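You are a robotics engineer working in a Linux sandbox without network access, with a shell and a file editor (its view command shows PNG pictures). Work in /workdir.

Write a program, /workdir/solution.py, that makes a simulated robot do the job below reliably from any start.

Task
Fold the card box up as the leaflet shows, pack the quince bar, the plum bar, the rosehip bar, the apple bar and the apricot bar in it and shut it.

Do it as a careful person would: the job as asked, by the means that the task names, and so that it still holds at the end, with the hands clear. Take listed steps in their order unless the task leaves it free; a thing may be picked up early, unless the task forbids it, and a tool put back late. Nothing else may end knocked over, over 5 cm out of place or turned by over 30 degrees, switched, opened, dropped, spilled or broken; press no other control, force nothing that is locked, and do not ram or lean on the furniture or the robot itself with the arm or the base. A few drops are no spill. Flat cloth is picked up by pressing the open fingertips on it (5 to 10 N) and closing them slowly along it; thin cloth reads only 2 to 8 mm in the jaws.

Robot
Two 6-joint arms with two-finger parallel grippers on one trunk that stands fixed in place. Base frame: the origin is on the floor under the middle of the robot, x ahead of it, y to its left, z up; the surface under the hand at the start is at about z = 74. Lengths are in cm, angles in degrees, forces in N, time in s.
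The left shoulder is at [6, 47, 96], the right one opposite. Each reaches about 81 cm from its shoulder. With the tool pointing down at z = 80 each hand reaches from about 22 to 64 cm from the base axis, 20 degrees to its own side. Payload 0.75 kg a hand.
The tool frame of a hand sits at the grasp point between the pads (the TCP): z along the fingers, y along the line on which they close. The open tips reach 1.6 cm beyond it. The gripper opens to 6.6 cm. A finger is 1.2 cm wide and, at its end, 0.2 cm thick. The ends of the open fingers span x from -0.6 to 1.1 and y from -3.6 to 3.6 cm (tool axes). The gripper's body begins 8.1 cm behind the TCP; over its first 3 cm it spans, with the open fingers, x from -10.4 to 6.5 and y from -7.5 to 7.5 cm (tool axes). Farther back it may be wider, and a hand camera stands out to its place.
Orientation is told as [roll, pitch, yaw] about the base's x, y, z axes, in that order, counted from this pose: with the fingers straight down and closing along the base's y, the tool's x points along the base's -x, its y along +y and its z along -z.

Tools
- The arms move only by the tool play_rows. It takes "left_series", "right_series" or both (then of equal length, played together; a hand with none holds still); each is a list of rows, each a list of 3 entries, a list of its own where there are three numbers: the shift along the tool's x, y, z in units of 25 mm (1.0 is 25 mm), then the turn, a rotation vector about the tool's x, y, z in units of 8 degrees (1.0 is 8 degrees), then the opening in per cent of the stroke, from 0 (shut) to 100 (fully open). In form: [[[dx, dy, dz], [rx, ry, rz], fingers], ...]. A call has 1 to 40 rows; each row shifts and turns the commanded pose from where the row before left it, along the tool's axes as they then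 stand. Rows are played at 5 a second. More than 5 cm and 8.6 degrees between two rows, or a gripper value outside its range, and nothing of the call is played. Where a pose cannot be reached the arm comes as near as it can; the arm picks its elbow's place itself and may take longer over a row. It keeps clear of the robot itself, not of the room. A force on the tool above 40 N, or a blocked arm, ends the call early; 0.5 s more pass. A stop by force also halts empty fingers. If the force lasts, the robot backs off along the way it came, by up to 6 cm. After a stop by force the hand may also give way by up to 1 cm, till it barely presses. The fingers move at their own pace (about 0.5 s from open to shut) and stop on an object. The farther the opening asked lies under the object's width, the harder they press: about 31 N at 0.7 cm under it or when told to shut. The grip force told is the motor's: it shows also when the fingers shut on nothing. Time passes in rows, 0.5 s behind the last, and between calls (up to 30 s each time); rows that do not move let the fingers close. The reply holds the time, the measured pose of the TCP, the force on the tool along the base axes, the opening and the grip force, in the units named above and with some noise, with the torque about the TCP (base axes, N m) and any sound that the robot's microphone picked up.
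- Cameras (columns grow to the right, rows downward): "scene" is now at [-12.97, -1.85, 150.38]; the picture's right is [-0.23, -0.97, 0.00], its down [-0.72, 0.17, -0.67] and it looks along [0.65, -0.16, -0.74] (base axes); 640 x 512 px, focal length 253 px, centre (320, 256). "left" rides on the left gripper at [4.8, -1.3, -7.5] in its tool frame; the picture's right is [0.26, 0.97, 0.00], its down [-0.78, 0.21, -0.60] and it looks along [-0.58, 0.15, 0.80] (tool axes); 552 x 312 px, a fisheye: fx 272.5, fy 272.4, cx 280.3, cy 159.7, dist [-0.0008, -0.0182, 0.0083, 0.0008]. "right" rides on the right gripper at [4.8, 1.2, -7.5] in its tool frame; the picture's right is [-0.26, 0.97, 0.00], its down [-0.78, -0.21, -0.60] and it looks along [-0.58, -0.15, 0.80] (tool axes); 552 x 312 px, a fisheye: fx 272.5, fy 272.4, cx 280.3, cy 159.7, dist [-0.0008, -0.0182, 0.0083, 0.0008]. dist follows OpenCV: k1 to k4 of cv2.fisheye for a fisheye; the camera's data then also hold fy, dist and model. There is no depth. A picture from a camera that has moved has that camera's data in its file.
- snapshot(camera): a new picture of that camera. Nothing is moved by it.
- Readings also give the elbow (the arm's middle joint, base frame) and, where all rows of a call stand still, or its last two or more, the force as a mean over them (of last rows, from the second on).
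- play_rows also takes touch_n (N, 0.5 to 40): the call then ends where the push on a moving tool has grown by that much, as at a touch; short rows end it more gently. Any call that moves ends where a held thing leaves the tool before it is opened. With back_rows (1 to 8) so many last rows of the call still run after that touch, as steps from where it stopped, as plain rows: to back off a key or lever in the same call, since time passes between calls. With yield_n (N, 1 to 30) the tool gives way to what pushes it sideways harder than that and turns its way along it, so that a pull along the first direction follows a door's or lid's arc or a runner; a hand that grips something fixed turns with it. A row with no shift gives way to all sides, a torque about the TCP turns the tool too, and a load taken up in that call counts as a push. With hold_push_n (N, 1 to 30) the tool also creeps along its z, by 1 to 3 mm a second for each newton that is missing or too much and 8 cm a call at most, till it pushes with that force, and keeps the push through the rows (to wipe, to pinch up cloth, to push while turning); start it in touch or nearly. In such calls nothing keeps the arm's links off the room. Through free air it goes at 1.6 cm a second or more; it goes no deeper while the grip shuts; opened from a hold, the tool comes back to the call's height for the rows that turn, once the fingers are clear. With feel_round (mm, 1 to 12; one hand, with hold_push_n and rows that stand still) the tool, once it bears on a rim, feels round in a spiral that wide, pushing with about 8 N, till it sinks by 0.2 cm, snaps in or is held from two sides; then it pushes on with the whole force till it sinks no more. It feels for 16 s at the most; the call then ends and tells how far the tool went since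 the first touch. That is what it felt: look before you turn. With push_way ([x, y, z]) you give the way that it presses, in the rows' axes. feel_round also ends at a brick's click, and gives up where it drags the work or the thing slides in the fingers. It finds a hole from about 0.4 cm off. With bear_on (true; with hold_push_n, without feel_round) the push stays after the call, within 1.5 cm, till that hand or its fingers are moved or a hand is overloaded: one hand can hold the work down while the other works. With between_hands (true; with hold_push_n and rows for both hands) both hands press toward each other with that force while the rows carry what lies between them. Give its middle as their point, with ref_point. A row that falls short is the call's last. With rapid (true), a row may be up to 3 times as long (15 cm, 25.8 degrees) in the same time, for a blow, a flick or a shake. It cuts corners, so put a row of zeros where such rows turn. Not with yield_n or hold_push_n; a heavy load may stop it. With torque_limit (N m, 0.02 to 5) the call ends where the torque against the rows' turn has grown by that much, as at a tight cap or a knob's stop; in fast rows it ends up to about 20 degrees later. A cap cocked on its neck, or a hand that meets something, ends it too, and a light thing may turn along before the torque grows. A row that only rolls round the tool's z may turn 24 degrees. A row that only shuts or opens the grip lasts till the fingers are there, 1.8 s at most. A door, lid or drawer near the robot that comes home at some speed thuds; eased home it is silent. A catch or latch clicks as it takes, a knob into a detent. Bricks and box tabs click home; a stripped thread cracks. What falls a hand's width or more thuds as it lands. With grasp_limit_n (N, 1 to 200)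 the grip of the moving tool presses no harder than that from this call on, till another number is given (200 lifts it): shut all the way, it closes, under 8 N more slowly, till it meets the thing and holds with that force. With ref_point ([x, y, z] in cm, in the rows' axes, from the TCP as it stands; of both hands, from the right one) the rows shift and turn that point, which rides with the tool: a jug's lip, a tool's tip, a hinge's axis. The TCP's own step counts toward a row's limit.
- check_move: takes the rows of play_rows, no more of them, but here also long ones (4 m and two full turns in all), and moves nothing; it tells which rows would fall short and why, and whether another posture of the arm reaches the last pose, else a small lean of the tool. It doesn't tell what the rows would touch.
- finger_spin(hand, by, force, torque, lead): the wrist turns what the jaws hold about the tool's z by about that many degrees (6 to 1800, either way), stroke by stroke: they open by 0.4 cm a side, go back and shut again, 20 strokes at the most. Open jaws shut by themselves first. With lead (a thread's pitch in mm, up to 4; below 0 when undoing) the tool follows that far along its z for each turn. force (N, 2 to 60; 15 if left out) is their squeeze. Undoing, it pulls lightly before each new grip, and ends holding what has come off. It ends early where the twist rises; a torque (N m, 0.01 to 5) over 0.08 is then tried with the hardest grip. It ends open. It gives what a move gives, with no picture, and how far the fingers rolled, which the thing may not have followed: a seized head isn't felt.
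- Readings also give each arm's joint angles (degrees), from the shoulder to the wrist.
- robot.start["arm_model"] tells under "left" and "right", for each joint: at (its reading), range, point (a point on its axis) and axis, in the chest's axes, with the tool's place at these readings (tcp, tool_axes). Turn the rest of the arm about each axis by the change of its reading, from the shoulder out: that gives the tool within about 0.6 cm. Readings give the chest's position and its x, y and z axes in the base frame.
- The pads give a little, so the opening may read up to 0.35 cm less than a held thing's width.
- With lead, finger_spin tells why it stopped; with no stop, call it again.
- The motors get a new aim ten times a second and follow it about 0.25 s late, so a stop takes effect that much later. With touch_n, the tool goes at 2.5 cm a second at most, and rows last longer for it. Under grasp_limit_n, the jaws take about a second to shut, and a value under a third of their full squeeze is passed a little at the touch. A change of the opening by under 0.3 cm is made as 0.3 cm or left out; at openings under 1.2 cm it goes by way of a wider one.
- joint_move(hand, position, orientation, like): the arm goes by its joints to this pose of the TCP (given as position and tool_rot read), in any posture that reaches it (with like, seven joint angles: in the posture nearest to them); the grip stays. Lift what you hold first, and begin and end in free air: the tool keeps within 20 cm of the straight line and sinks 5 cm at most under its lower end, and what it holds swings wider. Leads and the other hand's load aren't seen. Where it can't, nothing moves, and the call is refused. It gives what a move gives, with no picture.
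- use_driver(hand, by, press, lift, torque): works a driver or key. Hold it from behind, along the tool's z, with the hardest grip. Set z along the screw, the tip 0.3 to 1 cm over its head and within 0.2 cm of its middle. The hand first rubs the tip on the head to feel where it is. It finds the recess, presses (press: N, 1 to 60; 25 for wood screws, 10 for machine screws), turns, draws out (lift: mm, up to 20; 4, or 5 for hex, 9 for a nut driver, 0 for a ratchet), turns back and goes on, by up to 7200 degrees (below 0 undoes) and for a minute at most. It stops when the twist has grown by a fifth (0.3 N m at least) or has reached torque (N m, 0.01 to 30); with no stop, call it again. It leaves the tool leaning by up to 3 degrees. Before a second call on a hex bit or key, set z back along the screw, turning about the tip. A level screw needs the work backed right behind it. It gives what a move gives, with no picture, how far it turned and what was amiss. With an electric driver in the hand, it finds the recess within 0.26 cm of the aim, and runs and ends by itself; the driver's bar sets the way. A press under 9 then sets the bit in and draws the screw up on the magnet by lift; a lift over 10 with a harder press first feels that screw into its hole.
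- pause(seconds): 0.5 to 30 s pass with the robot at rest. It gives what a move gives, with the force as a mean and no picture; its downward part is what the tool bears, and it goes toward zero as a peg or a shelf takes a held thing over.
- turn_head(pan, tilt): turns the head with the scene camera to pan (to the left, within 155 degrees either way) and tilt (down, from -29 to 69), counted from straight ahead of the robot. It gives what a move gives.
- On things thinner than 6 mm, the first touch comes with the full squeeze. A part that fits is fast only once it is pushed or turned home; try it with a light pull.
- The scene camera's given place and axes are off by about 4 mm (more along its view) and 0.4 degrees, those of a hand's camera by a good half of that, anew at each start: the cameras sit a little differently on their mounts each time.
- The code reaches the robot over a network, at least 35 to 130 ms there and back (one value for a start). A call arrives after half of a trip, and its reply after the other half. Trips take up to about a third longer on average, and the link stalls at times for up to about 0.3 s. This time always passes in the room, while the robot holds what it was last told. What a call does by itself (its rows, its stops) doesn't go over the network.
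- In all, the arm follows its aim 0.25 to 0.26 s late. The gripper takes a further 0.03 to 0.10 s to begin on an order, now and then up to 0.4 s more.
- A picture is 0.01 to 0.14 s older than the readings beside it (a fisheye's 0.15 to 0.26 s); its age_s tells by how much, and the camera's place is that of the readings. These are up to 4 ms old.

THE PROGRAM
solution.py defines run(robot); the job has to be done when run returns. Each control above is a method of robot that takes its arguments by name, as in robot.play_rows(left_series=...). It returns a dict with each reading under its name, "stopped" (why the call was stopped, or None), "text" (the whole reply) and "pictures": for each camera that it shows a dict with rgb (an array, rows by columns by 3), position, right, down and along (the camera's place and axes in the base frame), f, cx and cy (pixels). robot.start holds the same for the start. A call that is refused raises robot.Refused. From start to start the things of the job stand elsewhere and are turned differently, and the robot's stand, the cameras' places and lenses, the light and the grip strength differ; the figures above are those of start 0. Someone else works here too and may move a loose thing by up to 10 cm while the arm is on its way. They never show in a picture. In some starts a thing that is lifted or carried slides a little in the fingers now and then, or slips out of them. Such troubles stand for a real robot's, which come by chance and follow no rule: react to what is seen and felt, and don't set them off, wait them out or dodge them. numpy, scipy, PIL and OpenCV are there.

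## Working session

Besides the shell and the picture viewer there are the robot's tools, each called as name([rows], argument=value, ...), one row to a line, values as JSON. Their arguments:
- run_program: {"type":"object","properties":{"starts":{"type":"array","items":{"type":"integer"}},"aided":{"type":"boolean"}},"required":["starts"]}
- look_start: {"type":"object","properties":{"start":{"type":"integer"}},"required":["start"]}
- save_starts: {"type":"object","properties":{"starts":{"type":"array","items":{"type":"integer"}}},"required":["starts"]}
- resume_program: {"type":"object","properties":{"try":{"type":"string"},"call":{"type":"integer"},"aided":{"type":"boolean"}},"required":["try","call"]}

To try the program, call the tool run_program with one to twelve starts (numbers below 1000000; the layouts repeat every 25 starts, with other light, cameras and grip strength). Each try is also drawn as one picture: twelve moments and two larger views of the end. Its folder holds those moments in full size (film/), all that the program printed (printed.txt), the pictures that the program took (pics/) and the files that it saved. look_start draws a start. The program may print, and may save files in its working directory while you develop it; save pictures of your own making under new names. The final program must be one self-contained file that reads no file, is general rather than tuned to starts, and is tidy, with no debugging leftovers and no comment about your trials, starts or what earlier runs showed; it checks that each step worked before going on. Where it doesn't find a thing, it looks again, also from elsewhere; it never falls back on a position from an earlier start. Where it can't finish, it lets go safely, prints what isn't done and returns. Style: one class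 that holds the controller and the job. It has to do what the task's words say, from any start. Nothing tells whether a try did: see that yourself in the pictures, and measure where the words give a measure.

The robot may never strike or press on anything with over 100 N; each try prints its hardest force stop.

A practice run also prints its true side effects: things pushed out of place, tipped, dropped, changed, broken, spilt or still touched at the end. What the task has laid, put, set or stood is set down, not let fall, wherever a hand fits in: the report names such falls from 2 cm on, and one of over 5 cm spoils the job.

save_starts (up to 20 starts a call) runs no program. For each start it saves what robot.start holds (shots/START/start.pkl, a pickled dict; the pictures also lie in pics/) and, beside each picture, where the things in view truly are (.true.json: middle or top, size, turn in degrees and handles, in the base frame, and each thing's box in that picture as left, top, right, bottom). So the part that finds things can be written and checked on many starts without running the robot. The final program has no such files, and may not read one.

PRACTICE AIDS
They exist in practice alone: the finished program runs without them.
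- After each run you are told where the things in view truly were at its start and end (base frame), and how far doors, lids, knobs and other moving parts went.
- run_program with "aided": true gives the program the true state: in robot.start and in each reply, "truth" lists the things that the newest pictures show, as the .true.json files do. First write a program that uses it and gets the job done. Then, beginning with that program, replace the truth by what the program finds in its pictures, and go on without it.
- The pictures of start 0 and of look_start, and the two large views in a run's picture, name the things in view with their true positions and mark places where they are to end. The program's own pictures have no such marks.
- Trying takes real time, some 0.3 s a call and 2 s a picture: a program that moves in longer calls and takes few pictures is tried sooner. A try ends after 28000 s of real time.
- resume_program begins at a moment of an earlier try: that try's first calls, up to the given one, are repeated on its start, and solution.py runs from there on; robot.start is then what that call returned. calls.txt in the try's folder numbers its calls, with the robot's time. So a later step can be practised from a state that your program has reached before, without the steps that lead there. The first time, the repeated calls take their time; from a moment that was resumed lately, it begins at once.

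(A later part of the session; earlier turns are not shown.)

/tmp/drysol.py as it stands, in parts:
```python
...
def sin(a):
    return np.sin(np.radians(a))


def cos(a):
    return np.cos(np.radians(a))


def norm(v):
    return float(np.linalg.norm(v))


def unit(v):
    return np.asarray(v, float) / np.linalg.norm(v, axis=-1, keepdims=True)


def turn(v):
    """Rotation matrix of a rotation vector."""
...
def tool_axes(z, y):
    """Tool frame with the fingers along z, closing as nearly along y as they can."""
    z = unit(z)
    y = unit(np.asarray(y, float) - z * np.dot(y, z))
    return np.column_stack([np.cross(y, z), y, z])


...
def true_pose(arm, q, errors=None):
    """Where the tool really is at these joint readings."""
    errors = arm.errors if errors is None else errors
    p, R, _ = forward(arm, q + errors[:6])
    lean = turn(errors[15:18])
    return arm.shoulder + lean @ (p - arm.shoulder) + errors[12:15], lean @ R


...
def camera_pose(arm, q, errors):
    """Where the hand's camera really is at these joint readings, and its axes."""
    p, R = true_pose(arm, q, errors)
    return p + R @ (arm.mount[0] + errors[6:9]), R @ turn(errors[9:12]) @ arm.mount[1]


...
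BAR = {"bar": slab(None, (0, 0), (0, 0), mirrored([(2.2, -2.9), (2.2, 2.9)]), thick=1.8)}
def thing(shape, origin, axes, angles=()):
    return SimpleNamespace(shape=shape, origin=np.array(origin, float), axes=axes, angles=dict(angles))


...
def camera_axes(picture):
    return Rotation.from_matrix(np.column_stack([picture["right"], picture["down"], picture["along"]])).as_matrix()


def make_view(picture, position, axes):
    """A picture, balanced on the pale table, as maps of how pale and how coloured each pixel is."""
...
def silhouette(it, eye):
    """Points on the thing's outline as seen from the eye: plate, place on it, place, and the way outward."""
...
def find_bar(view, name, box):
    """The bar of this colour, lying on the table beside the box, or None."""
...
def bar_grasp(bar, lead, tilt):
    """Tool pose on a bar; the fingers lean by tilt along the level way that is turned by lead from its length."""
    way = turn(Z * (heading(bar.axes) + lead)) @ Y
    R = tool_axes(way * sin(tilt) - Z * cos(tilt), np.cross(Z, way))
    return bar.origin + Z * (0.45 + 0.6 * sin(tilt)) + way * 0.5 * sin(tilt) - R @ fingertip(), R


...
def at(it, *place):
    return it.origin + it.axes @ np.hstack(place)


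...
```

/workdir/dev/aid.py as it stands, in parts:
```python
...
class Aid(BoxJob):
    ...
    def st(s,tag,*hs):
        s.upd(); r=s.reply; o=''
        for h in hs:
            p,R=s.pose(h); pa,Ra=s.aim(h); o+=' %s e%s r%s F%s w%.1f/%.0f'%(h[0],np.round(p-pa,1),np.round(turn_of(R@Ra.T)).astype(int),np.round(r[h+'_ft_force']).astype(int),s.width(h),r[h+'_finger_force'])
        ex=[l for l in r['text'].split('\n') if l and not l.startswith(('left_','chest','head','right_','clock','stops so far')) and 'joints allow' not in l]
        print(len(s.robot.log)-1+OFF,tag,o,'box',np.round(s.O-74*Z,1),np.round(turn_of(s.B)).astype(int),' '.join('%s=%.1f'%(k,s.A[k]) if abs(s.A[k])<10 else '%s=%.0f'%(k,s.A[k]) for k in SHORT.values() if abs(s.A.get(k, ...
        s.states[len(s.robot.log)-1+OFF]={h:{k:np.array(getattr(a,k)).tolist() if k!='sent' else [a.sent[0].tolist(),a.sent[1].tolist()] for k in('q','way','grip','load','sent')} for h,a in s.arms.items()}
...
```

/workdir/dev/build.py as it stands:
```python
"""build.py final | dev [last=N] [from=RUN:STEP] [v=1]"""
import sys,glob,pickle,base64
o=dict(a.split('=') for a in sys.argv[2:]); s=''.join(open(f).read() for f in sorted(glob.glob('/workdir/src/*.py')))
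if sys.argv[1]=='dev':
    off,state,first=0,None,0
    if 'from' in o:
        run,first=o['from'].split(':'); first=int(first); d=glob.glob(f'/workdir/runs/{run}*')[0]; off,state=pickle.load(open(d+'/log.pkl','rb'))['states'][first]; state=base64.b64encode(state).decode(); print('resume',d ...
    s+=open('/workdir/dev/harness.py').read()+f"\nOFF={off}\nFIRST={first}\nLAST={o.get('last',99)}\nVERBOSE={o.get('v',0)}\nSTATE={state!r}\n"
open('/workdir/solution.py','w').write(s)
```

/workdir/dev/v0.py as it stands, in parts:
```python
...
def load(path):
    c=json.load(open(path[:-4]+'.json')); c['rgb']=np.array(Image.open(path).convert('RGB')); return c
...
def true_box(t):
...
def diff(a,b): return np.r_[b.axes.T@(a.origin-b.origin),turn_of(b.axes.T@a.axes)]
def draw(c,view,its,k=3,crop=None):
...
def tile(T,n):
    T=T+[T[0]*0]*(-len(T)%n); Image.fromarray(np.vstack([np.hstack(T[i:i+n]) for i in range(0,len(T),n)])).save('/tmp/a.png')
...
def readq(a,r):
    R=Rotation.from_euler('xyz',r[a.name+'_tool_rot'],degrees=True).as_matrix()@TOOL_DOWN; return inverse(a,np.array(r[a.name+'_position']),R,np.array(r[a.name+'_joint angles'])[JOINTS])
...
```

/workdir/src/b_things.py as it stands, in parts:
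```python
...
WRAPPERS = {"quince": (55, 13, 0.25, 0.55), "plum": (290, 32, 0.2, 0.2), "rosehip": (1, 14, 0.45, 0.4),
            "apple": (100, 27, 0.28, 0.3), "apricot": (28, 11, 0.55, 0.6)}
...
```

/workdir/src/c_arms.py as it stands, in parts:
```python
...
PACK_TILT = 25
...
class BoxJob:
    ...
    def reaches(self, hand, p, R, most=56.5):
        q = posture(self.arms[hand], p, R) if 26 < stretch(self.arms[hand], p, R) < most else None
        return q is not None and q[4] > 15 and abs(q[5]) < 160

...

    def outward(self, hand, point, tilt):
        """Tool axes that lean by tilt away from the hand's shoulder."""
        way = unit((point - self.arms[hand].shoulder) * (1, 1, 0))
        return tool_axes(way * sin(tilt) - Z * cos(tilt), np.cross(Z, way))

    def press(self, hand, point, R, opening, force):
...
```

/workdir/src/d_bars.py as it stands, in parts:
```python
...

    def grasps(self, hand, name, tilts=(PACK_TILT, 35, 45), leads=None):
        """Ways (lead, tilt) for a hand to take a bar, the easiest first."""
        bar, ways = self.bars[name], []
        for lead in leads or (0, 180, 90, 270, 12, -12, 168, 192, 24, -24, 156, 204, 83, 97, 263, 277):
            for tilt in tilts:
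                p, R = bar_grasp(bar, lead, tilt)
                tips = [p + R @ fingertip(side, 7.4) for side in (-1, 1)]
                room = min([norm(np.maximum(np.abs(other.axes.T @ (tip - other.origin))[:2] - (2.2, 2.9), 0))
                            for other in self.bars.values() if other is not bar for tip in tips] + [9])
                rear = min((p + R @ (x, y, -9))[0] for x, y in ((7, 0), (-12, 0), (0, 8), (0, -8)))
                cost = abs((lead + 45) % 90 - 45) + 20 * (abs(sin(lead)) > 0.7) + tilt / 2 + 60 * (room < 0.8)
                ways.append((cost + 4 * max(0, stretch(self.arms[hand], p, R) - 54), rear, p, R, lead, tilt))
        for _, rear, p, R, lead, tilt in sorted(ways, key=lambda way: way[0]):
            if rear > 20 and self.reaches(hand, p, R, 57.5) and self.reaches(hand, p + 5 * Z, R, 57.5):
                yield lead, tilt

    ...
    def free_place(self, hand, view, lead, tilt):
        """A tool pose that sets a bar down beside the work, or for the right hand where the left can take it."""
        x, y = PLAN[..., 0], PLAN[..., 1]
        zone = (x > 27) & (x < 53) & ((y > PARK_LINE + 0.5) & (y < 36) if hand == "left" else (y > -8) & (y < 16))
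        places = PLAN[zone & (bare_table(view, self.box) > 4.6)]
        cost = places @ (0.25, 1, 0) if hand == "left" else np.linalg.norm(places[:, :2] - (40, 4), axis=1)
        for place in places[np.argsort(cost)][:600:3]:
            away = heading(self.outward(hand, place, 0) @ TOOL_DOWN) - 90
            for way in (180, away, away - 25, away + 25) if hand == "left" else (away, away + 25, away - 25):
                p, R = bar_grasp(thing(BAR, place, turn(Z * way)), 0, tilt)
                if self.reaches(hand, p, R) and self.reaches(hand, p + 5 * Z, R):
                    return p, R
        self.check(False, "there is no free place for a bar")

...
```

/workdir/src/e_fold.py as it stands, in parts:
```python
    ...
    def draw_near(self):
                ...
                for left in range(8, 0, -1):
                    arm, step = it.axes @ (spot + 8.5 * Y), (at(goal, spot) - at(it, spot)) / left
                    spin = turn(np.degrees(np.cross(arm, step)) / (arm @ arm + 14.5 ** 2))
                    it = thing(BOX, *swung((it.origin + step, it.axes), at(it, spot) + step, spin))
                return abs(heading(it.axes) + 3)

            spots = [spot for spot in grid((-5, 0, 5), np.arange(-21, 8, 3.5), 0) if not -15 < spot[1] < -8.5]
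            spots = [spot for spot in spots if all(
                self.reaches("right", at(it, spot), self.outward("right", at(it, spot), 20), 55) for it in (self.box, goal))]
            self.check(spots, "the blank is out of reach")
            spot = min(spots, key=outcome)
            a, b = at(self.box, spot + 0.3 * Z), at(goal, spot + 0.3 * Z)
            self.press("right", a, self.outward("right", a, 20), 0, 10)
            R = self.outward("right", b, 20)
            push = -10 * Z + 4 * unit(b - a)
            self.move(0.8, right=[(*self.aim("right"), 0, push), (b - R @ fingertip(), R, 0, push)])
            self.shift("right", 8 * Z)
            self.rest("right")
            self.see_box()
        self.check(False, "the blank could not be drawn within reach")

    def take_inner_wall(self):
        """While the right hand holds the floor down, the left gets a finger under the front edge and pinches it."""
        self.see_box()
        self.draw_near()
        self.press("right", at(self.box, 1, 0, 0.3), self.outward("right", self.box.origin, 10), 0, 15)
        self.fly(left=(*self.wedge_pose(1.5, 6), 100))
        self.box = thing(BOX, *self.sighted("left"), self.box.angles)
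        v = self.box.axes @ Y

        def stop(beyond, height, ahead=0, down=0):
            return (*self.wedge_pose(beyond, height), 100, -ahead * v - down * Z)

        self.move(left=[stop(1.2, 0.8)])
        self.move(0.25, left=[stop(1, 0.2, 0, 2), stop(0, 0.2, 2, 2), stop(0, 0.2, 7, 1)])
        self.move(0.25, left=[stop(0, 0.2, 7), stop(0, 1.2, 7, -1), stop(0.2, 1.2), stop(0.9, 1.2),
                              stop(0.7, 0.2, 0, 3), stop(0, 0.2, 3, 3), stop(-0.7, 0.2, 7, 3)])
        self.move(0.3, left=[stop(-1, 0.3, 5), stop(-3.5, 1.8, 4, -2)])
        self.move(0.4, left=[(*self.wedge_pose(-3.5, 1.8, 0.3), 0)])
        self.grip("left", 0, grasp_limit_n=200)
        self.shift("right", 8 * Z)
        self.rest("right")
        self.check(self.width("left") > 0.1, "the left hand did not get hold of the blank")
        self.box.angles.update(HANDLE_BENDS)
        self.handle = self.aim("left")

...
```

View /workdir/start0/pics/000_scene.png

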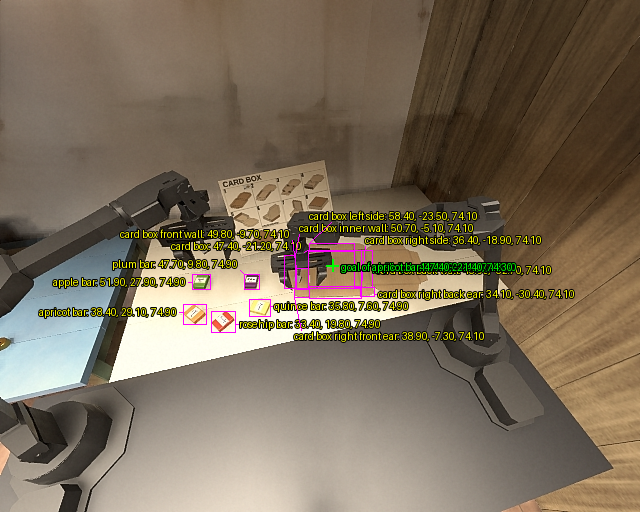

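```bash
cd /workdir; python3 - <<'E'
import re
def sub(f,a,b,n=1):
    s=open(f).read(); assert s.count(a)>=1,(f,a); open(f,'w').write(s.replace(a,b) if n==0 else s.replace(a,b,n))
f='src/d_bars.py'
sub(f,'''                rear = min((p + R @ (x, y, -9))[0] for x, y in ((7, 0), (-12, 0), (0, 8), (0, -8)))
''','')
sub(f,"- 54), rear, p, R, lead, tilt))","- 54), p, R, lead, tilt))")
sub(f,'''        for _, rear, p, R, lead, tilt in sorted(ways, key=lambda way: way[0]):
            if rear > 20 and self.reaches(hand, p, R, 57.5) and self.reaches(hand, p + 5 * Z, R, 57.5):
''','''        for _, p, R, lead, tilt in sorted(ways, key=lambda way: way[0]):
            if self.can_dip(hand, p, R, 0):
''')
sub(f,'''    def grasps(self''','''    def can_dip(self, hand, p, R, margin):
        """Whether a hand can come down to this pose and stay clear of the robot's deck."""
        rear = min((p + R @ (x, y, -9))[0] for x, y in ((7, 0), (-12, 0), (0, 8), (0, -8)))
        return rear > 20 + margin and all(self.reaches(hand, p + up * Z, R, 57.5 - margin) for up in (0, 5))

    def grasps(self''')
sub(f,'''                p, R = bar_grasp(thing(BAR, place, turn(Z * way)), 0, tilt)
                if self.reaches(hand, p, R) and self.reaches(hand, p + 5 * Z, R):
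                    return p, R
''','''                bar = thing(BAR, place, turn(Z * way))
                if all(self.can_dip(hand, *bar_grasp(bar, 0, lean), 1.2) for lean in (tilt, PACK_TILT)):
                    return bar_grasp(bar, 0, tilt)
''')
f='src/c_arms.py'
sub(f,'''    def outward(self, hand, point, tilt):
        """Tool axes that lean by tilt away from the hand's shoulder."""
        way = unit((point - self.arms[hand].shoulder) * (1, 1, 0))
        return tool_axes(way * sin(tilt) - Z * cos(tilt), np.cross(Z, way))
''','''    def outward(self, hand, point):
        """Tool axes for touching a point from above; they lean the more the farther it is from the shoulder."""
        way = (point - self.arms[hand].shoulder) * (1, 1, 0)
        tilt = np.interp(norm(way), (30, 62), (0, 25))
        return tool_axes(unit(way) * sin(tilt) - Z * cos(tilt), np.cross(Z, way))
''')
sub('src/d_bars.py',"self.outward(hand, place, 0)","self.outward(hand, place)")
f='src/e_fold.py'
sub(f,'at(it, spot), 20), 55)','at(it, spot)), 55)')
sub(f,'self.outward("right", a, 20)','self.outward("right", a)')
sub(f,'self.outward("right", b, 20)','self.outward("right", b)')
sub(f,'self.box.origin, 10)','self.box.origin)')
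E
cat > dev/sub.py <<'E'
def sub(f,a,b,n=1):
    f='/workdir/src/'+{'a':'a_maths','b':'b_things','c':'c_arms','d':'d_bars','e':'e_fold'}[f]+'.py' if len(f)==1 else f
    s=open(f).read(); assert s.count(a)>=1,(f,a); open(f,'w').write(s.replace(a,b) if n==0 else s.replace(a,b,n))
E
LAST=3 python3 dev/dry2.py 0 4 9 22 24 2>&1 | cut -c1-260; python3 dev/build.py dev v=1
```

```text
0 ok 79 705 ros:l-12/35>42,17 plu:l0/25>29,17 qui:l0/25>50,17 drag[-5.  -3.5]->0
4 ok 80 577 qui:l192/35>30,17 plu:l270/45>38,17 ros:l0/25>47,17 app:l180/35>30,24 apr:l180/25>38,24 drag[-5. -7.]->0
9 ok 89 644 app:l0/25>41,17 apr:l168/45>31,17 qui:l0/45>49,17 plu:l270/25>31,24 ros:r204/45>40,4 ros:l0/25>40,25 drag[5. 0.]->0
22 ok 80 576 qui:l90/25>33,17 app:l0/25>44,17 apr:l-12/25>52,17 ros:l0/25>29,24 plu:l277/45>40,24 drag[-5. -7.]->0
24 ok 71 497 apr:l180/25>46,17 plu:l0/25>29,21 app:l270/35>43,24 ros:l0/25>31,29 drag[0. 7.]->0
  WARN clipped left @ (0.0, 0)
  WARN clipped left @park:792/pick:743 (0.0, 0)
  WARN table left @fold_side:971/pinch_upright:926 (0.1, 0)
  WARN clipped left @park:794/rest:601 (0.0, 4)
  WARN clipped left @park:793/set_down:765 (0.0, 4)
  WARN deck left @park:792/pick:753 (1.2, 22)
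  WARN deck left @park:792/pick:755 (1.2, 22)
  WARN deck left @park:793/set_down:764 (1.2, 22)
  WARN far left @park:792/pick:753 (-0.1, 22)
  WARN far left @park:792/pick:755 (-0.1, 22)
```

run_program(starts=[13], aided=true)

```text
start 13: the program ran to its end; ended at 267 s after 142 calls; force stops 0; side effects: none; picture: runs/059_start13/film.png
truly, at the start (base frame, cm): card box middle [39.9, -11.9, 74.1], turned -167.0 degrees; quince bar middle [30.2, 12.1, 74.9], turned -94.0 degrees; card box inside top [40.0, -12.0, 74.3], turned -167.0 degrees; plum bar middle [52.4, 24.4, 74.9], turned -158.0 degrees; rosehip bar middle [45.9, 14.6, 74.9], turned -54.0 degrees; apple bar middle [32.7, 23.3, 74.9], turned -172.0 degrees; apricot bar middle [59.1, -1.7, 74.9], turned -130.0 degrees; card box right front ear middle [26.3, -2.9, 74.1], turned to 0.0 degrees (shut 90.0, open 0.0); card box front wall middle [37.2, -0.5, 74.1], turned to -0.0 degrees (shut 90.0, open 0.0); card box wall top middle [36.7, 1.9, 74.1], turned to 0.0 degrees (shut 90.0, open 0.0); card box right side middle [29.0, -14.5, 74.1], turned to 0.0 degrees (shut 90.0, open 0.0); card box inner wall middle [36.1, 4.1, 74.1], turned to 0.0 degrees (shut 90.0, open 0.0); card box left front ear middle [48.1, 2.3, 74.1], turned to 0.0 degrees (shut 90.0, open 0.0); card box right back ear middle [31.7, -25.8, 74.1], turned to 0.0 degrees (shut 90.0, open 0.0); card box left side middle [50.8, -9.3, 74.1], turned to 0.0 degrees (shut 90.0, open 0.0); card box back wall middle [42.6, -23.3, 74.1], turned to -0.0 degrees (shut 90.0, open 0.0)
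truly, at the end (base frame, cm): card box middle [39.9, -11.9, 74.1], turned -167.0 degrees; quince bar middle [44.1, 24.5, 74.9], turned 0.0 degrees; card box inside top [40.0, -12.0, 74.3], turned -167.0 degrees; plum bar middle [52.4, 24.4, 74.9], turned -158.0 degrees; rosehip bar middle [38.8, 17.7, 74.9], turned -180.0 degrees; apple bar middle [32.7, 23.3, 74.9], turned -172.0 degrees; apricot bar middle [59.3, -1.5, 74.9], turned -129.0 degrees; card box right lid wing middle [35.3, -36.8, 74.1], turned to 0.0 degrees (shut 90.0, open 0.0); card box right back ear middle [31.7, -25.8, 74.1], turned to 0.0 degrees (shut 90.0, open 0.0); card box lid middle [45.2, -34.2, 74.1], turned to 0.0 degrees (shut 90.0, open 0.0); card box lid flap middle [47.7, -44.7, 74.1], turned to 0.0 degrees (shut 90.0, open 0.0); card box back wall middle [42.6, -23.3, 74.1], turned to -0.0 degrees (shut 90.0, open 0.0); card box left lid wing middle [55.3, -32.1, 74.1], turned to 0.0 degrees (shut 90.0, open 0.0); card box right side middle [29.0, -14.5, 74.1], turned to 0.0 degrees (shut 90.0, open 0.0); card box left back ear middle [53.5, -20.6, 74.1], turned to 0.0 degrees (shut 90.0, open 0.0); card box inner wall middle [36.1, 4.1, 74.1], turned to 0.0 degrees (shut 90.0, open 0.0)
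truly, parts that move: card box right front ear turns from 90 (shut) to 0 (open) degrees: 0 at the start, 0 to 0 on the way, 0 at the end; card box front wall turns from 90 (shut) to 0 (open) degrees: -0 at the start, -0 to -0 on the way, -0 at the end; card box wall top turns from 90 (shut) to 0 (open) degrees: 0 at the start, 0 to 0 on the way, 0 at the end; card box right side turns from 90 (shut) to 0 (open) degrees: 0 at the start, 0 to 0 on the way, 0 at the end; card box inner wall turns from 90 (shut) to 0 (open) degrees: 0 at the start, 0 to 0 on the way, 0 at the end; card box left front ear turns from 90 (shut) to 0 (open) degrees: 0 at the start, 0 to 0 on the way, 0 at the end; card box right back ear turns from 90 (shut) to 0 (open) degrees: 0 at the start, 0 to 0 on the way, 0 at the end; card box left side turns from 90 (shut) to 0 (open) degrees: 0 at the start, 0 to 0 on the way, 0 at the end
0 look at the blank 49 
142 check:1303<clear_work_area:805 CHECK bars still lie where the box is to be folded
Stopped, as bars still lie where the box is to be folded. Not done: clear the work area, fold the near side, fold the far side, fold the far front ear, fold the far back ear, fold the near front ear, fold the near back ear, lock the front wall, fold the near wing, fold the flap, crease the flap, fold the far wing, raise the lid, pack the bars, shut the box
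end 142  worst sight [0.01 0.01 0.  ] 168s
```

```bash
cd /workdir; cut -c1-210 runs/059_start13/all.txt | grep -v "snap\|calibrate" | head -90; ls runs/059_start13/pics | wc -l
```

```text
== 0 look at the blank
    seen off [0. 0. 0.]
    seen off [-0.01 -0.01 -0.  ]
    {'left': array([ 1.57, -0.36, -0.98, -4.63,  1.5 ,  2.3 , -0.35,  0.04,  0.29, -0.27,  0.09, -0.  ,  1.08, -0.48, -0.1 ,  0.27,  0.92, -0.17]), 'right': array([ 0.5 ,  0.17, -0.22, -2.64, -0.53,  3.33, -0.3
== 1 clear the work area
51 pick:743<park:792  l e[0.1 0.1 0. ] F[-9  9  2] w6.6/0 box [ 39.9 -11.9   0. ] [ 0  0 13] 
52 pick:744<park:792  box [ 39.9 -11.9   0. ] [ 0  0 13] 
54 rest:601<park:794  l e[ 0.  -0.1  0.1] F[ 7 -4  2] w6.6/0 box [ 39.9 -11.9   0. ] [ 0  0 13] 
56 pick:743<park:792  l e[-0.  -0.1  0. ] F[-8 10  1] w6.6/0 box [ 39.9 -11.9   0. ] [ 0  0 13] 
57 pick:744<park:792  box [ 39.9 -11.9   0. ] [ 0  0 13] 
59 rest:601<park:794  l e[-0.1 -0.3  0. ] F[ 7 -4  2] w6.6/0 box [ 39.9 -11.9   0. ] [ 0  0 13] 
61 pick:743<park:792  l e[-0. -0.  0.] F[-8 10  2] w6.6/0 box [ 39.9 -11.9   0. ] [ 0  0 13] 
62 pick:744<park:792  box [ 39.9 -11.9   0. ] [ 0  0 13] 
64 pick:753<park:792  l e[-0.   0.  -0.1] F[-8  9  4] w6.6/0 box [ 39.9 -11.9   0. ] [ 0  0 13] 
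65 pick:755<park:792  l e[ 0.1 -0.2 -0.1] F[-3  3  2] w4.2/6 box [ 39.9 -11.9   0. ] [ 0  0 13] 
66 set_down:764<park:793  l e[-0.2  0.1 -0.5] F[ 1  0 -7] w4.2/6 box [ 39.9 -11.9   0. ] [ 0  0 13] 
67 set_down:765<park:793  l e[-0.1 -0.1 -0.2] F[ 9 -6 -6] w4.2/6 box [ 39.9 -11.9   0. ] [ 0  0 13] 
68 set_down:767<park:793  l e[-0.3 -0.1 -0.1] F[-7  3  5] w4.2/6 box [ 39.9 -11.9   0. ] [ 0  0 13] 
69 set_down:768<park:793  l e[-0.1 -0.1 -0.2] F[-4  2  4] w5.0/0 box [ 39.9 -11.9   0. ] [ 0  0 13] 
70 set_down:769<park:793  l e[ 0.1 -0.2  0. ] F[-2  0 -6] w5.0/0 box [ 39.9 -11.9   0. ] [ 0  0 13] 
71 rest:601<park:794  l e[-0.1 -0.2 -0. ] F[ 7 -3  2] w6.6/0 box [ 39.9 -11.9   0. ] [ 0  0 13] 
73 pick:743<park:792  l e[ 0.2 -0.2  0. ] F[-8  9  2] w6.6/0 box [ 39.9 -11.9   0. ] [ 0  0 13] 
74 pick:744<park:792  box [ 39.9 -11.9   0. ] [ 0  0 13] 
76 pick:753<park:792  l e[ 0. -0. -0.] F[-8  7  5] w6.6/0 box [ 39.9 -11.9   0. ] [ 0  0 13] 
77 pick:755<park:792  l e[ 0.2 -0.2 -0.1] F[-3  2  2] w4.2/10 box [ 39.9 -11.9   0. ] [ 0  0 13] 
78 set_down:764<park:793  l e[ 0.1 -0.1 -0.2] F[ 3 -4 -6] w4.2/6 box [ 39.9 -11.9   0. ] [ 0  0 13] 
79 set_down:765<park:793  l e[-0.1 -0.2 -0.3] F[ 2 -1  3] w4.2/5 box [ 39.9 -11.9   0. ] [ 0  0 13] 
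80 set_down:767<park:793  l e[-0.1 -0.2 -0.2] F[-8  3  6] w4.2/5 box [ 39.9 -11.9   0. ] [ 0  0 13] 
81 set_down:768<park:793  l e[-0.1 -0.1 -0.3] F[-4  2  2] w5.0/0 box [ 39.9 -11.9   0. ] [ 0  0 13] 
82 set_down:769<park:793  l e[ 0.1 -0.2 -0.1] F[-1  1 -6] w5.0/0 box [ 39.9 -11.9   0. ] [ 0  0 13] 
83 rest:601<park:794  l e[-0.1 -0.1  0.1] F[ 8 -3  2] w6.6/0 box [ 39.9 -11.9   0. ] [ 0  0 13] 
85 pick:743<park:792  r e[-0.3  0.2 -0.1] F[-14 -11   4] w6.6/0 box [ 39.9 -11.9   0. ] [ 0  0 13] 
86 pick:744<park:792  box [ 39.9 -11.9   0. ] [ 0  0 13] 
88 rest:601<park:794  r e[-0.2  0.2  0. ] F[9 1 1] w6.6/0 box [ 39.9 -11.9   0. ] [ 0  0 13] 
90 pick:743<park:792  l e[ 0.1 -0.1 -0. ] F[-9  5  2] w6.6/0 box [ 39.9 -11.9   0. ] [ 0  0 13] 
91 pick:744<park:792  box [ 39.9 -11.9   0. ] [ 0  0 13] 
93 pick:753<park:792  l e[-0.1 -0.  -0.2] F[-10   5   4] w6.6/0 box [ 39.9 -11.9   0. ] [ 0  0 13] 
94 pick:755<park:792  l e[-0.  -0.2 -0.2] F[-9  5  3] w4.2/7 box [ 39.9 -11.9   0. ] [ 0  0 13] 
95 set_down:764<park:793  l e[-0.2 -0.2 -0.3] F[ 4 -2 -7] w4.2/7 box [ 39.9 -11.9   0. ] [ 0  0 13] 
96 set_down:765<park:793  l e[-0.  -0.2 -0.1] F[11 -4 -5] w4.2/6 box [ 39.9 -11.9   0. ] [ 0  0 13] 
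97 set_down:767<park:793  l e[-0.1 -0.2  0.1] F[-10   2  10] w4.2/7 box [ 39.9 -11.9   0. ] [ 0  0 13] 
98 set_down:768<park:793  l e[ 0.1 -0.3 -0.1] F[-3  0  4] w5.0/0 box [ 39.9 -11.9   0. ] [ 0  0 13] 
99 set_down:769<park:793  l e[ 0.  -0.2  0. ] F[-2  0 -6] w5.0/0 box [ 39.9 -11.9   0. ] [ 0  0 13] 
100 rest:601<park:794  l e[-0.1 -0.1 -0. ] F[8 0 2] w6.6/0 box [ 39.9 -11.9   0. ] [ 0  0 13] 
102 pick:743<park:792  r e[-0.3  0.3 -0.1] F[-15 -10   4] w6.6/0 box [ 39.9 -11.9   0. ] [ 0  0 13] 
103 pick:744<park:792  box [ 39.9 -11.9   0. ] [ 0  0 13] 
105 rest:601<park:794  r e[-0.2  0.3 -0.1] F[8 2 2] w6.6/0 box [ 39.9 -11.9   0. ] [ 0  0 13] 
107 pick:743<park:792  r e[-0.1  0.1 -0.1] F[-15 -10   3] w6.6/0 box [ 39.9 -11.9   0. ] [ 0  0 13] 
108 pick:744<park:792  box [ 39.9 -11.9   0. ] [ 0  0 13] 
110 rest:601<park:794  r e[-0.2  0.1 -0.1] F[8 2 1] w6.6/0 box [ 39.9 -11.9   0. ] [ 0  0 13] 
112 pick:743<park:792  r e[-0.2  0.1 -0. ] F[-15 -10   4] w6.6/0 box [ 39.9 -11.9   0. ] [ 0  0 13] 
113 pick:744<park:792  box [ 39.9 -11.9   0. ] [ 0  0 13] 
115 rest:601<park:794  r e[-0.2  0.2  0. ] F[8 1 2] w6.6/0 box [ 39.9 -11.9   0. ] [ 0  0 13] 
117 pick:743<park:792  r e[-0.3  0.1 -0.1] F[-15  -9   4] w6.6/0 box [ 39.9 -11.9   0. ] [ 0  0 13] 
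118 pick:744<park:792  box [ 39.9 -11.9   0. ] [ 0  0 13] 
120 rest:601<park:794  r e[-0.2  0.2 -0. ] F[8 2 2] w6.6/0 box [ 39.9 -11.9   0. ] [ 0  0 13] 
122 pick:743<park:792  r e[-0.3  0.2 -0.1] F[-15 -11   3] w6.6/0 box [ 39.9 -11.9   0. ] [ 0  0 13] 
123 pick:744<park:792  box [ 39.9 -11.9   0. ] [ 0  0 13] 
125 rest:601<park:794  r e[-0.3  0.1 -0. ] F[9 2 1] w6.6/0 box [ 39.9 -11.9   0. ] [ 0  0 13] 
127 pick:743<park:792  r e[-0.1  0.1  0.1] F[-14 -10   4] w6.6/0 box [ 39.9 -11.9   0. ] [ 0  0 13] 
128 pick:744<park:792  box [ 39.9 -11.9   0. ] [ 0  0 13] 
130 rest:601<park:794  r e[-0.3  0.1  0.1] F[8 2 0] w6.6/0 box [ 39.9 -11.9   0. ] [ 0  0 13] 
132 pick:743<park:792  r e[-0.2  0.2  0. ] F[-14 -10   4] w6.6/0 box [ 39.9 -11.9   0. ] [ 0  0 13] 
133 pick:744<park:792  box [ 39.9 -11.9   0. ] [ 0  0 13] 
135 pick:753<park:792  r e[0.3 0.7 1.2] F[-11  -6  10] w6.6/0 box [ 39.9 -11.9   0. ] [ 0  0 13] 
136 pick:759<park:792  r e[-0.3  0.1 -0.8] F[15 10 -8] w6.6/0 box [ 39.9 -11.9   0. ] [ 0  0 13] 
137 rest:601<park:794  r e[-0.3  0.1  0. ] F[7 2 1] w6.6/0 box [ 39.9 -11.9   0. ] [ 0  0 13] 
139 pick:743<park:792  r e[-0.2  0.1 -0. ] F[-14 -12   4] w6.6/0 box [ 39.9 -11.9   0. ] [ 0  0 13] 
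140 pick:744<park:792  box [ 39.9 -11.9   0. ] [ 0  0 13] 
142 rest:601<park:794  r e[-0.3  0.1  0.1] F[8 2 1] w6.6/0 box [ 39.9 -11.9   0. ] [ 0  0 13] 
    CHECK bars still lie where the box is to be folded
94
```

```bash
cd /workdir; cat dev/v0.py; ls runs/059_start13/pics | head -60 | tr '\n' ' '; cat runs/059_start13/pics/$(ls runs/059_start13/pics | grep json | tail -1) | cut -c1-600; grep snap runs/059_start13/all.txt | head -30 | tr '\n' ';'
```

```text
import sys,glob,json,pickle,time
from PIL import Image
exec(open('/workdir/src/a_maths.py').read()+open('/workdir/src/b_things.py').read())
np.set_printoptions(precision=2,suppress=True,linewidth=200)
def load(path):
    c=json.load(open(path[:-4]+'.json')); c['rgb']=np.array(Image.open(path).convert('RGB')); return c
def vw(c,e=np.zeros(6)): return make_view(c,np.array(c['position'])+e[:3],turn(e[3:])@np.array([c['right'],c['down'],c['along']]).T)
NAME={'right side':'near side','left side':'far side','right front ear':'near front ear','left front ear':'far front ear','right back ear':'near back ear','left back ear':'far back ear','front wall':'front wall','wall top':'wall top','inner wall':'inner wall','back wall':'back wall','lid':'lid','right lid wing':'near wing','left lid wing':'far wing','lid flap':'flap'}
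def true_box(t):
    A={v:t['card box '+k]['now'] for k,v in NAME.items() if 'card box '+k in t}
    K={'card box left side':((9.15,0,.15),-Y),'card box right side':((-9.15,0,.15),Y),'card box front wall':((0,9.67,.15),X),'card box back wall':((0,-9.66,.15),-X)}
    a=[];b=[];da=[];db=[]
    if 'card box' in t: a.append((0,0,.15)); b.append(t['card box']['centre'])
    for k,(p,ax) in K.items():
        if k in t: a.append(p); b.append(t[k]['pivot']); da.append(ax*10); db.append(np.array(t[k]['axis'])*10)
    if len(a)<3: return None
    a=np.array(a);b=np.array(b); B=Rotation.align_vectors(np.vstack([b-b.mean(0),db]),np.vstack([a-a.mean(0),da]))[0].as_matrix(); O=b.mean(0)-B@a.mean(0); O[2]=max(O[2]+.02,74)
    return thing(BOX,O,B,A)
def diff(a,b): return np.r_[b.axes.T@(a.origin-b.origin),turn_of(b.axes.T@a.axes)]
def draw(c,view,its,k=3,crop=None):
    im=cv2.resize(c['rgb'],None,fx=k,fy=k,interpolation=cv2.INTER_CUBIC); P=[]
    for it in its:
        n,l,p,o=silhouette(it,view.position); px,nr,g=find_edges(view,p,o,3); P.append(px)
        for a,b in zip(px,g):
            if abs(a).max()<2000: cv2.circle(im,tuple((a*k).astype(int)),1,(0,255,0) if abs(b)<1.2 else (255,0,0) if np.isfinite(b) else (0,0,255),-1)
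    if crop:
        m=(np.vstack(P).mean(0)*k).astype(int); x=int(np.clip(m[0]-crop[0]//2,0,im.shape[1]-crop[0])); y=int(np.clip(m[1]-crop[1]//2,0,im.shape[0]-crop[1])); im=im[y:y+crop[1],x:x+crop[0]]
    return im
def tile(T,n):
    T=T+[T[0]*0]*(-len(T)%n); Image.fromarray(np.vstack([np.hstack(T[i:i+n]) for i in range(0,len(T),n)])).save('/tmp/a.png')
def mkarm(st,name):
    model,chest=st['arm_model'][name],np.array(st['chest position'])
    a=SimpleNamespace(name=name,q0=np.array(model['at'])[JOINTS],points=np.array(model['point'])[JOINTS]+chest,axes=np.array([unit(model['axis'][j]) for j in JOINTS]),limits=np.array(model['range'])[JOINTS],p0=np.array(model['tcp'])+chest,R0=Rotation.from_matrix(np.array(model['tool_axes']).T).as_matrix(),errors=np.zeros(18)); a.shoulder=a.points[1]; return a
def readq(a,r):
    R=Rotation.from_euler('xyz',r[a.name+'_tool_rot'],degrees=True).as_matrix()@TOOL_DOWN; return inverse(a,np.array(r[a.name+'_position']),R,np.array(r[a.name+'_joint angles'])[JOINTS])
def ortho(c): return Rotation.from_matrix(np.array([c['right'],c['down'],c['along']]).T).as_matrix()
def setup(n):
    st=pickle.load(open(f'/workdir/shots/{n}/start.pkl','rb')); A={}
    for h in HANDS:
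        a=A[h]=mkarm(st,h); p,R,_=forward(a,a.q0); c=st['pictures'][h]; a.mount=R.T@(c['position']-p),R.T@ortho(c)
    return st,A
def pics(run):
    "(call index, camera, file)"
    L=pickle.load(open(f'/workdir/runs/{run}/log.pkl','rb')); fs=sorted(f for f in glob.glob(f'/workdir/runs/{run}/pics/*.png') if '/000_' not in f); S=[(i,e[1]['camera']) for i,e in enumerate(L) if e[0]=='snapshot']
    assert len(S)==len(fs),(len(S),len(fs)); return L,[(i,h,f) for (i,h),f in zip(S,fs)]
def reading(L,i):
    while 'left_position' not in L[i][2]: i-=1
    return L[i][2]
000_left.json 000_left.png 000_right.json 000_right.png 000_scene.json 000_scene.png 003_scene.json 003_scene.png 006_left.json 006_left.png 010_left.json 010_left.png 014_left.json 014_left.png 017_left.json 017_left.png 022_left.json 022_left.png 026_left.json 026_left.png 031_left.json 031_left.png 036_right.json 036_right.png 040_right.json 040_right.png 044_right.json 044_right.png 047_right.json 047_right.png 051_right.json 051_right.png 055_right.json 055_right.png 059_right.json 059_right.png 062_scene.json 062_scene.png 063_scene.json 063_scene.png 066_left.json 066_left.png 069_scene.json 069_scene.png 072_left.json 072_left.png 075_scene.json 075_scene.png 078_left.json 078_left.png 090_scene.json 090_scene.png 094_left.json 094_left.png 105_scene.json 105_scene.png 108_right.json 108_right.png 111_scene.json 111_scene.png {"position": [52.97, -8.47, 83.33], "right": [-0.6297, 0.7531, 0.191], "down": [0.2494, -0.0369, 0.9677], "along": [0.7358, 0.6569, -0.1645], "f": 272.5, "cx": 280.3, "cy": 159.7, "fy": 272.4, "dist": [-0.0008, -0.0182, 0.0083, 0.0008], "model": "fisheye", "age_s": 0.213}
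3 see_box:637<see_box:1293 snap scene;6 calibrate:697 snap left;9 calibrate:697 snap left;12 calibrate:697 snap left;15 calibrate:697 snap left;18 calibrate:697 snap left;21 calibrate:697 snap left;25 calibrate:697 snap left;29 calibrate:697 snap right;32 calibrate:697 snap right;35 calibrate:697 snap right;38 calibrate:697 snap right;41 calibrate:697 snap right;44 calibrate:697 snap right;47 calibrate:697 snap right;49 see_box:637<see_box:1293 snap scene;50 see_bars:672<clear_work_area:800 snap scene;53 pick:745<park:792 snap left;55 see_bars:672<clear_work_area:800 snap scene;58 pick:745<park:792 snap left;60 see_bars:672<clear_work_area:800 snap scene;63 pick:745<park:792 snap left;72 see_bars:672<clear_work_area:800 snap scene;75 pick:745<park:792 snap left;84 see_bars:672<clear_work_area:800 snap scene;87 pick:745<park:792 snap right;89 see_bars:672<clear_work_area:800 snap scene;92 pick:745<park:792 snap left;101 see_bars:672<clear_work_area:800 snap scene;104 pick:745<park:792 snap right;
```

```bash
cd /workdir; cat > dev/v1.py <<'E'
exec(open('/workdir/dev/v0.py').read())
class Run:
    def __init__(s,name):
        s.d=glob.glob(f'/workdir/runs/{name}*')[0]; P=pickle.load(open(s.d+'/log.pkl','rb')); s.L,s.off,s.P=P['log'],P['off'],P
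        s.states={k:(n,pickle.loads(b)) for k,(n,b) in P['states'].items()}; st=s.states[max(s.states)][1]; s.arms,s.se=st['arms'],st['scene_errors']
        S=[(i+s.off,e[1]['camera']) for i,e in enumerate(s.L) if e[0]=='snapshot']; fs=sorted((f for f in glob.glob(s.d+'/pics/*.png') if '/000_' not in f),key=lambda f:int(f.split('/')[-1].split('_')[0]))[-len(S):]
        s.snaps={i:(h,f) for (i,h),f in zip(S,fs)}
    def reading(s,i): return reading(s.L,i-s.off)
    def q(s,i,h): a=s.arms[h]; a.name=h; return readq(a,s.reading(i))
    def pose(s,i,h): return true_pose(s.arms[h],s.q(i,h))
    def view(s,i):
        h,f=s.snaps[i]; c=load(f)
        if h=='scene': return c,make_view(c,c['position']+s.se[:3],turn(s.se[3:])@camera_axes(c))
        return c,make_view(c,*camera_pose(s.arms[h],s.q(i,h),s.arms[h].errors))
    def truth(s,i):
        t={}
        for e in s.L[:i-s.off+1]: t.update({x['name']:x for x in e[2].get('truth') or []})
        return t
    def box(s,i):
        b=true_box({x['name']:x for x in s.L[i-s.off][2].get('truth') or []}) or true_box(s.truth(i)); b.angles=true_box(s.truth(i)).angles; return b
    def bar(s,i,name): x=s.truth(i)[name+' bar']; return thing(BAR,np.r_[x['centre'][:2],x['centre'][2]-.9],turn(Z*x['yaw']))
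E
python3 - <<'E'
exec(open('/workdir/dev/v1.py').read())
r=Run('059'); T=[]
for i,nm in ((53,'rosehip'),(58,'rosehip'),(63,'rosehip'),(75,'quince'),(87,'apricot'),(92,'quince'),(104,'apricot'),(134,'apricot')):
    c,v=r.view(i); tb=r.bar(i,nm); b=find_bar(v,nm,r.box(i)); print(i,nm,tb.origin,None if b is None else (diff(b,tb),len(b.matched),len(silhouette(b,v.position)[0])))
    T.append(draw(c,v,[tb],1))
tile(T,2)
for i in (50,55,60,84,89,101):
    c,v=r.view(i); print(i,[(nm[:3],None if (b:=find_bar(v,nm,r.box(i))) is None else diff(b,r.bar(i,nm))[[0,1,5]].round(1).tolist()) for nm in WRAPPERS])
E
```

```text
53 rosehip [45.9 14.6 74. ] (array([ 1.65,  1.06,  0.  , -0.  , -0.  , 89.66]), 18, 42)
58 rosehip [45.9 14.6 74. ] (array([ 1.66,  1.07,  0.  , -0.  , -0.  , 89.65]), 18, 42)
63 rosehip [45.9 14.6 74. ] (array([  0.95,   0.39,  -0.  ,  -0.  ,   0.  , 179.71]), 21, 42)
75 quince [30.2 12.1 74. ] (array([  0.16,   1.04,  -0.  ,   0.  ,  -0.  , 179.73]), 21, 42)
87 apricot [59.1 -1.7 74. ] None
92 quince [47.4 17.5 74. ] (array([ 0.9 , -0.14, -0.  , -0.  , -0.  ,  0.34]), 24, 42)
104 apricot [59.1 -1.7 74. ] None
134 apricot [59.1 -1.7 74. ] (array([  0.04,   0.59,  -0.  ,   0.  ,  -0.  , 179.54]), 15, 42)
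50 [('qui', [0.3, 1.0, -179.1]), ('plu', [-0.9, 0.9, -179.6]), ('ros', [1.0, 0.6, -178.4]), ('app', [-1.0, 0.7, 178.6]), ('apr', [-0.2, 1.0, -175.7])]
55 [('qui', [0.3, 1.0, 179.0]), ('plu', [-0.9, 0.9, -179.6]), ('ros', [1.0, 0.7, -179.3]), ('app', [-1.0, 0.7, 178.6]), ('apr', [-0.3, 1.0, 178.5])]
60 [('qui', [0.3, 1.0, 179.1]), ('plu', [-0.9, 0.9, 179.9]), ('ros', [1.0, 0.7, -179.5]), ('app', [-1.0, 0.7, 178.7]), ('apr', [-0.2, 1.0, -175.7])]
84 [('qui', [1.0, -0.5, 176.2]), ('plu', [-0.9, 0.9, 179.2]), ('ros', [-1.0, 0.5, -5.1]), ('app', [-1.0, 0.7, 178.6]), ('apr', [-0.2, 1.0, -175.7])]
89 [('qui', [1.0, -0.5, 174.1]), ('plu', [-0.9, 0.9, -179.9]), ('ros', [-1.0, 0.5, -5.2]), ('app', [-1.0, 0.7, 178.7]), ('apr', [-0.3, 1.0, 178.2])]
101 [('qui', [1.2, -0.5, -0.9]), ('plu', [-0.9, 0.9, -179.7]), ('ros', [-1.1, 0.4, 179.0]), ('app', [-1.0, 0.7, 178.7]), ('apr', [-0.2, 1.0, -176.0])]
```

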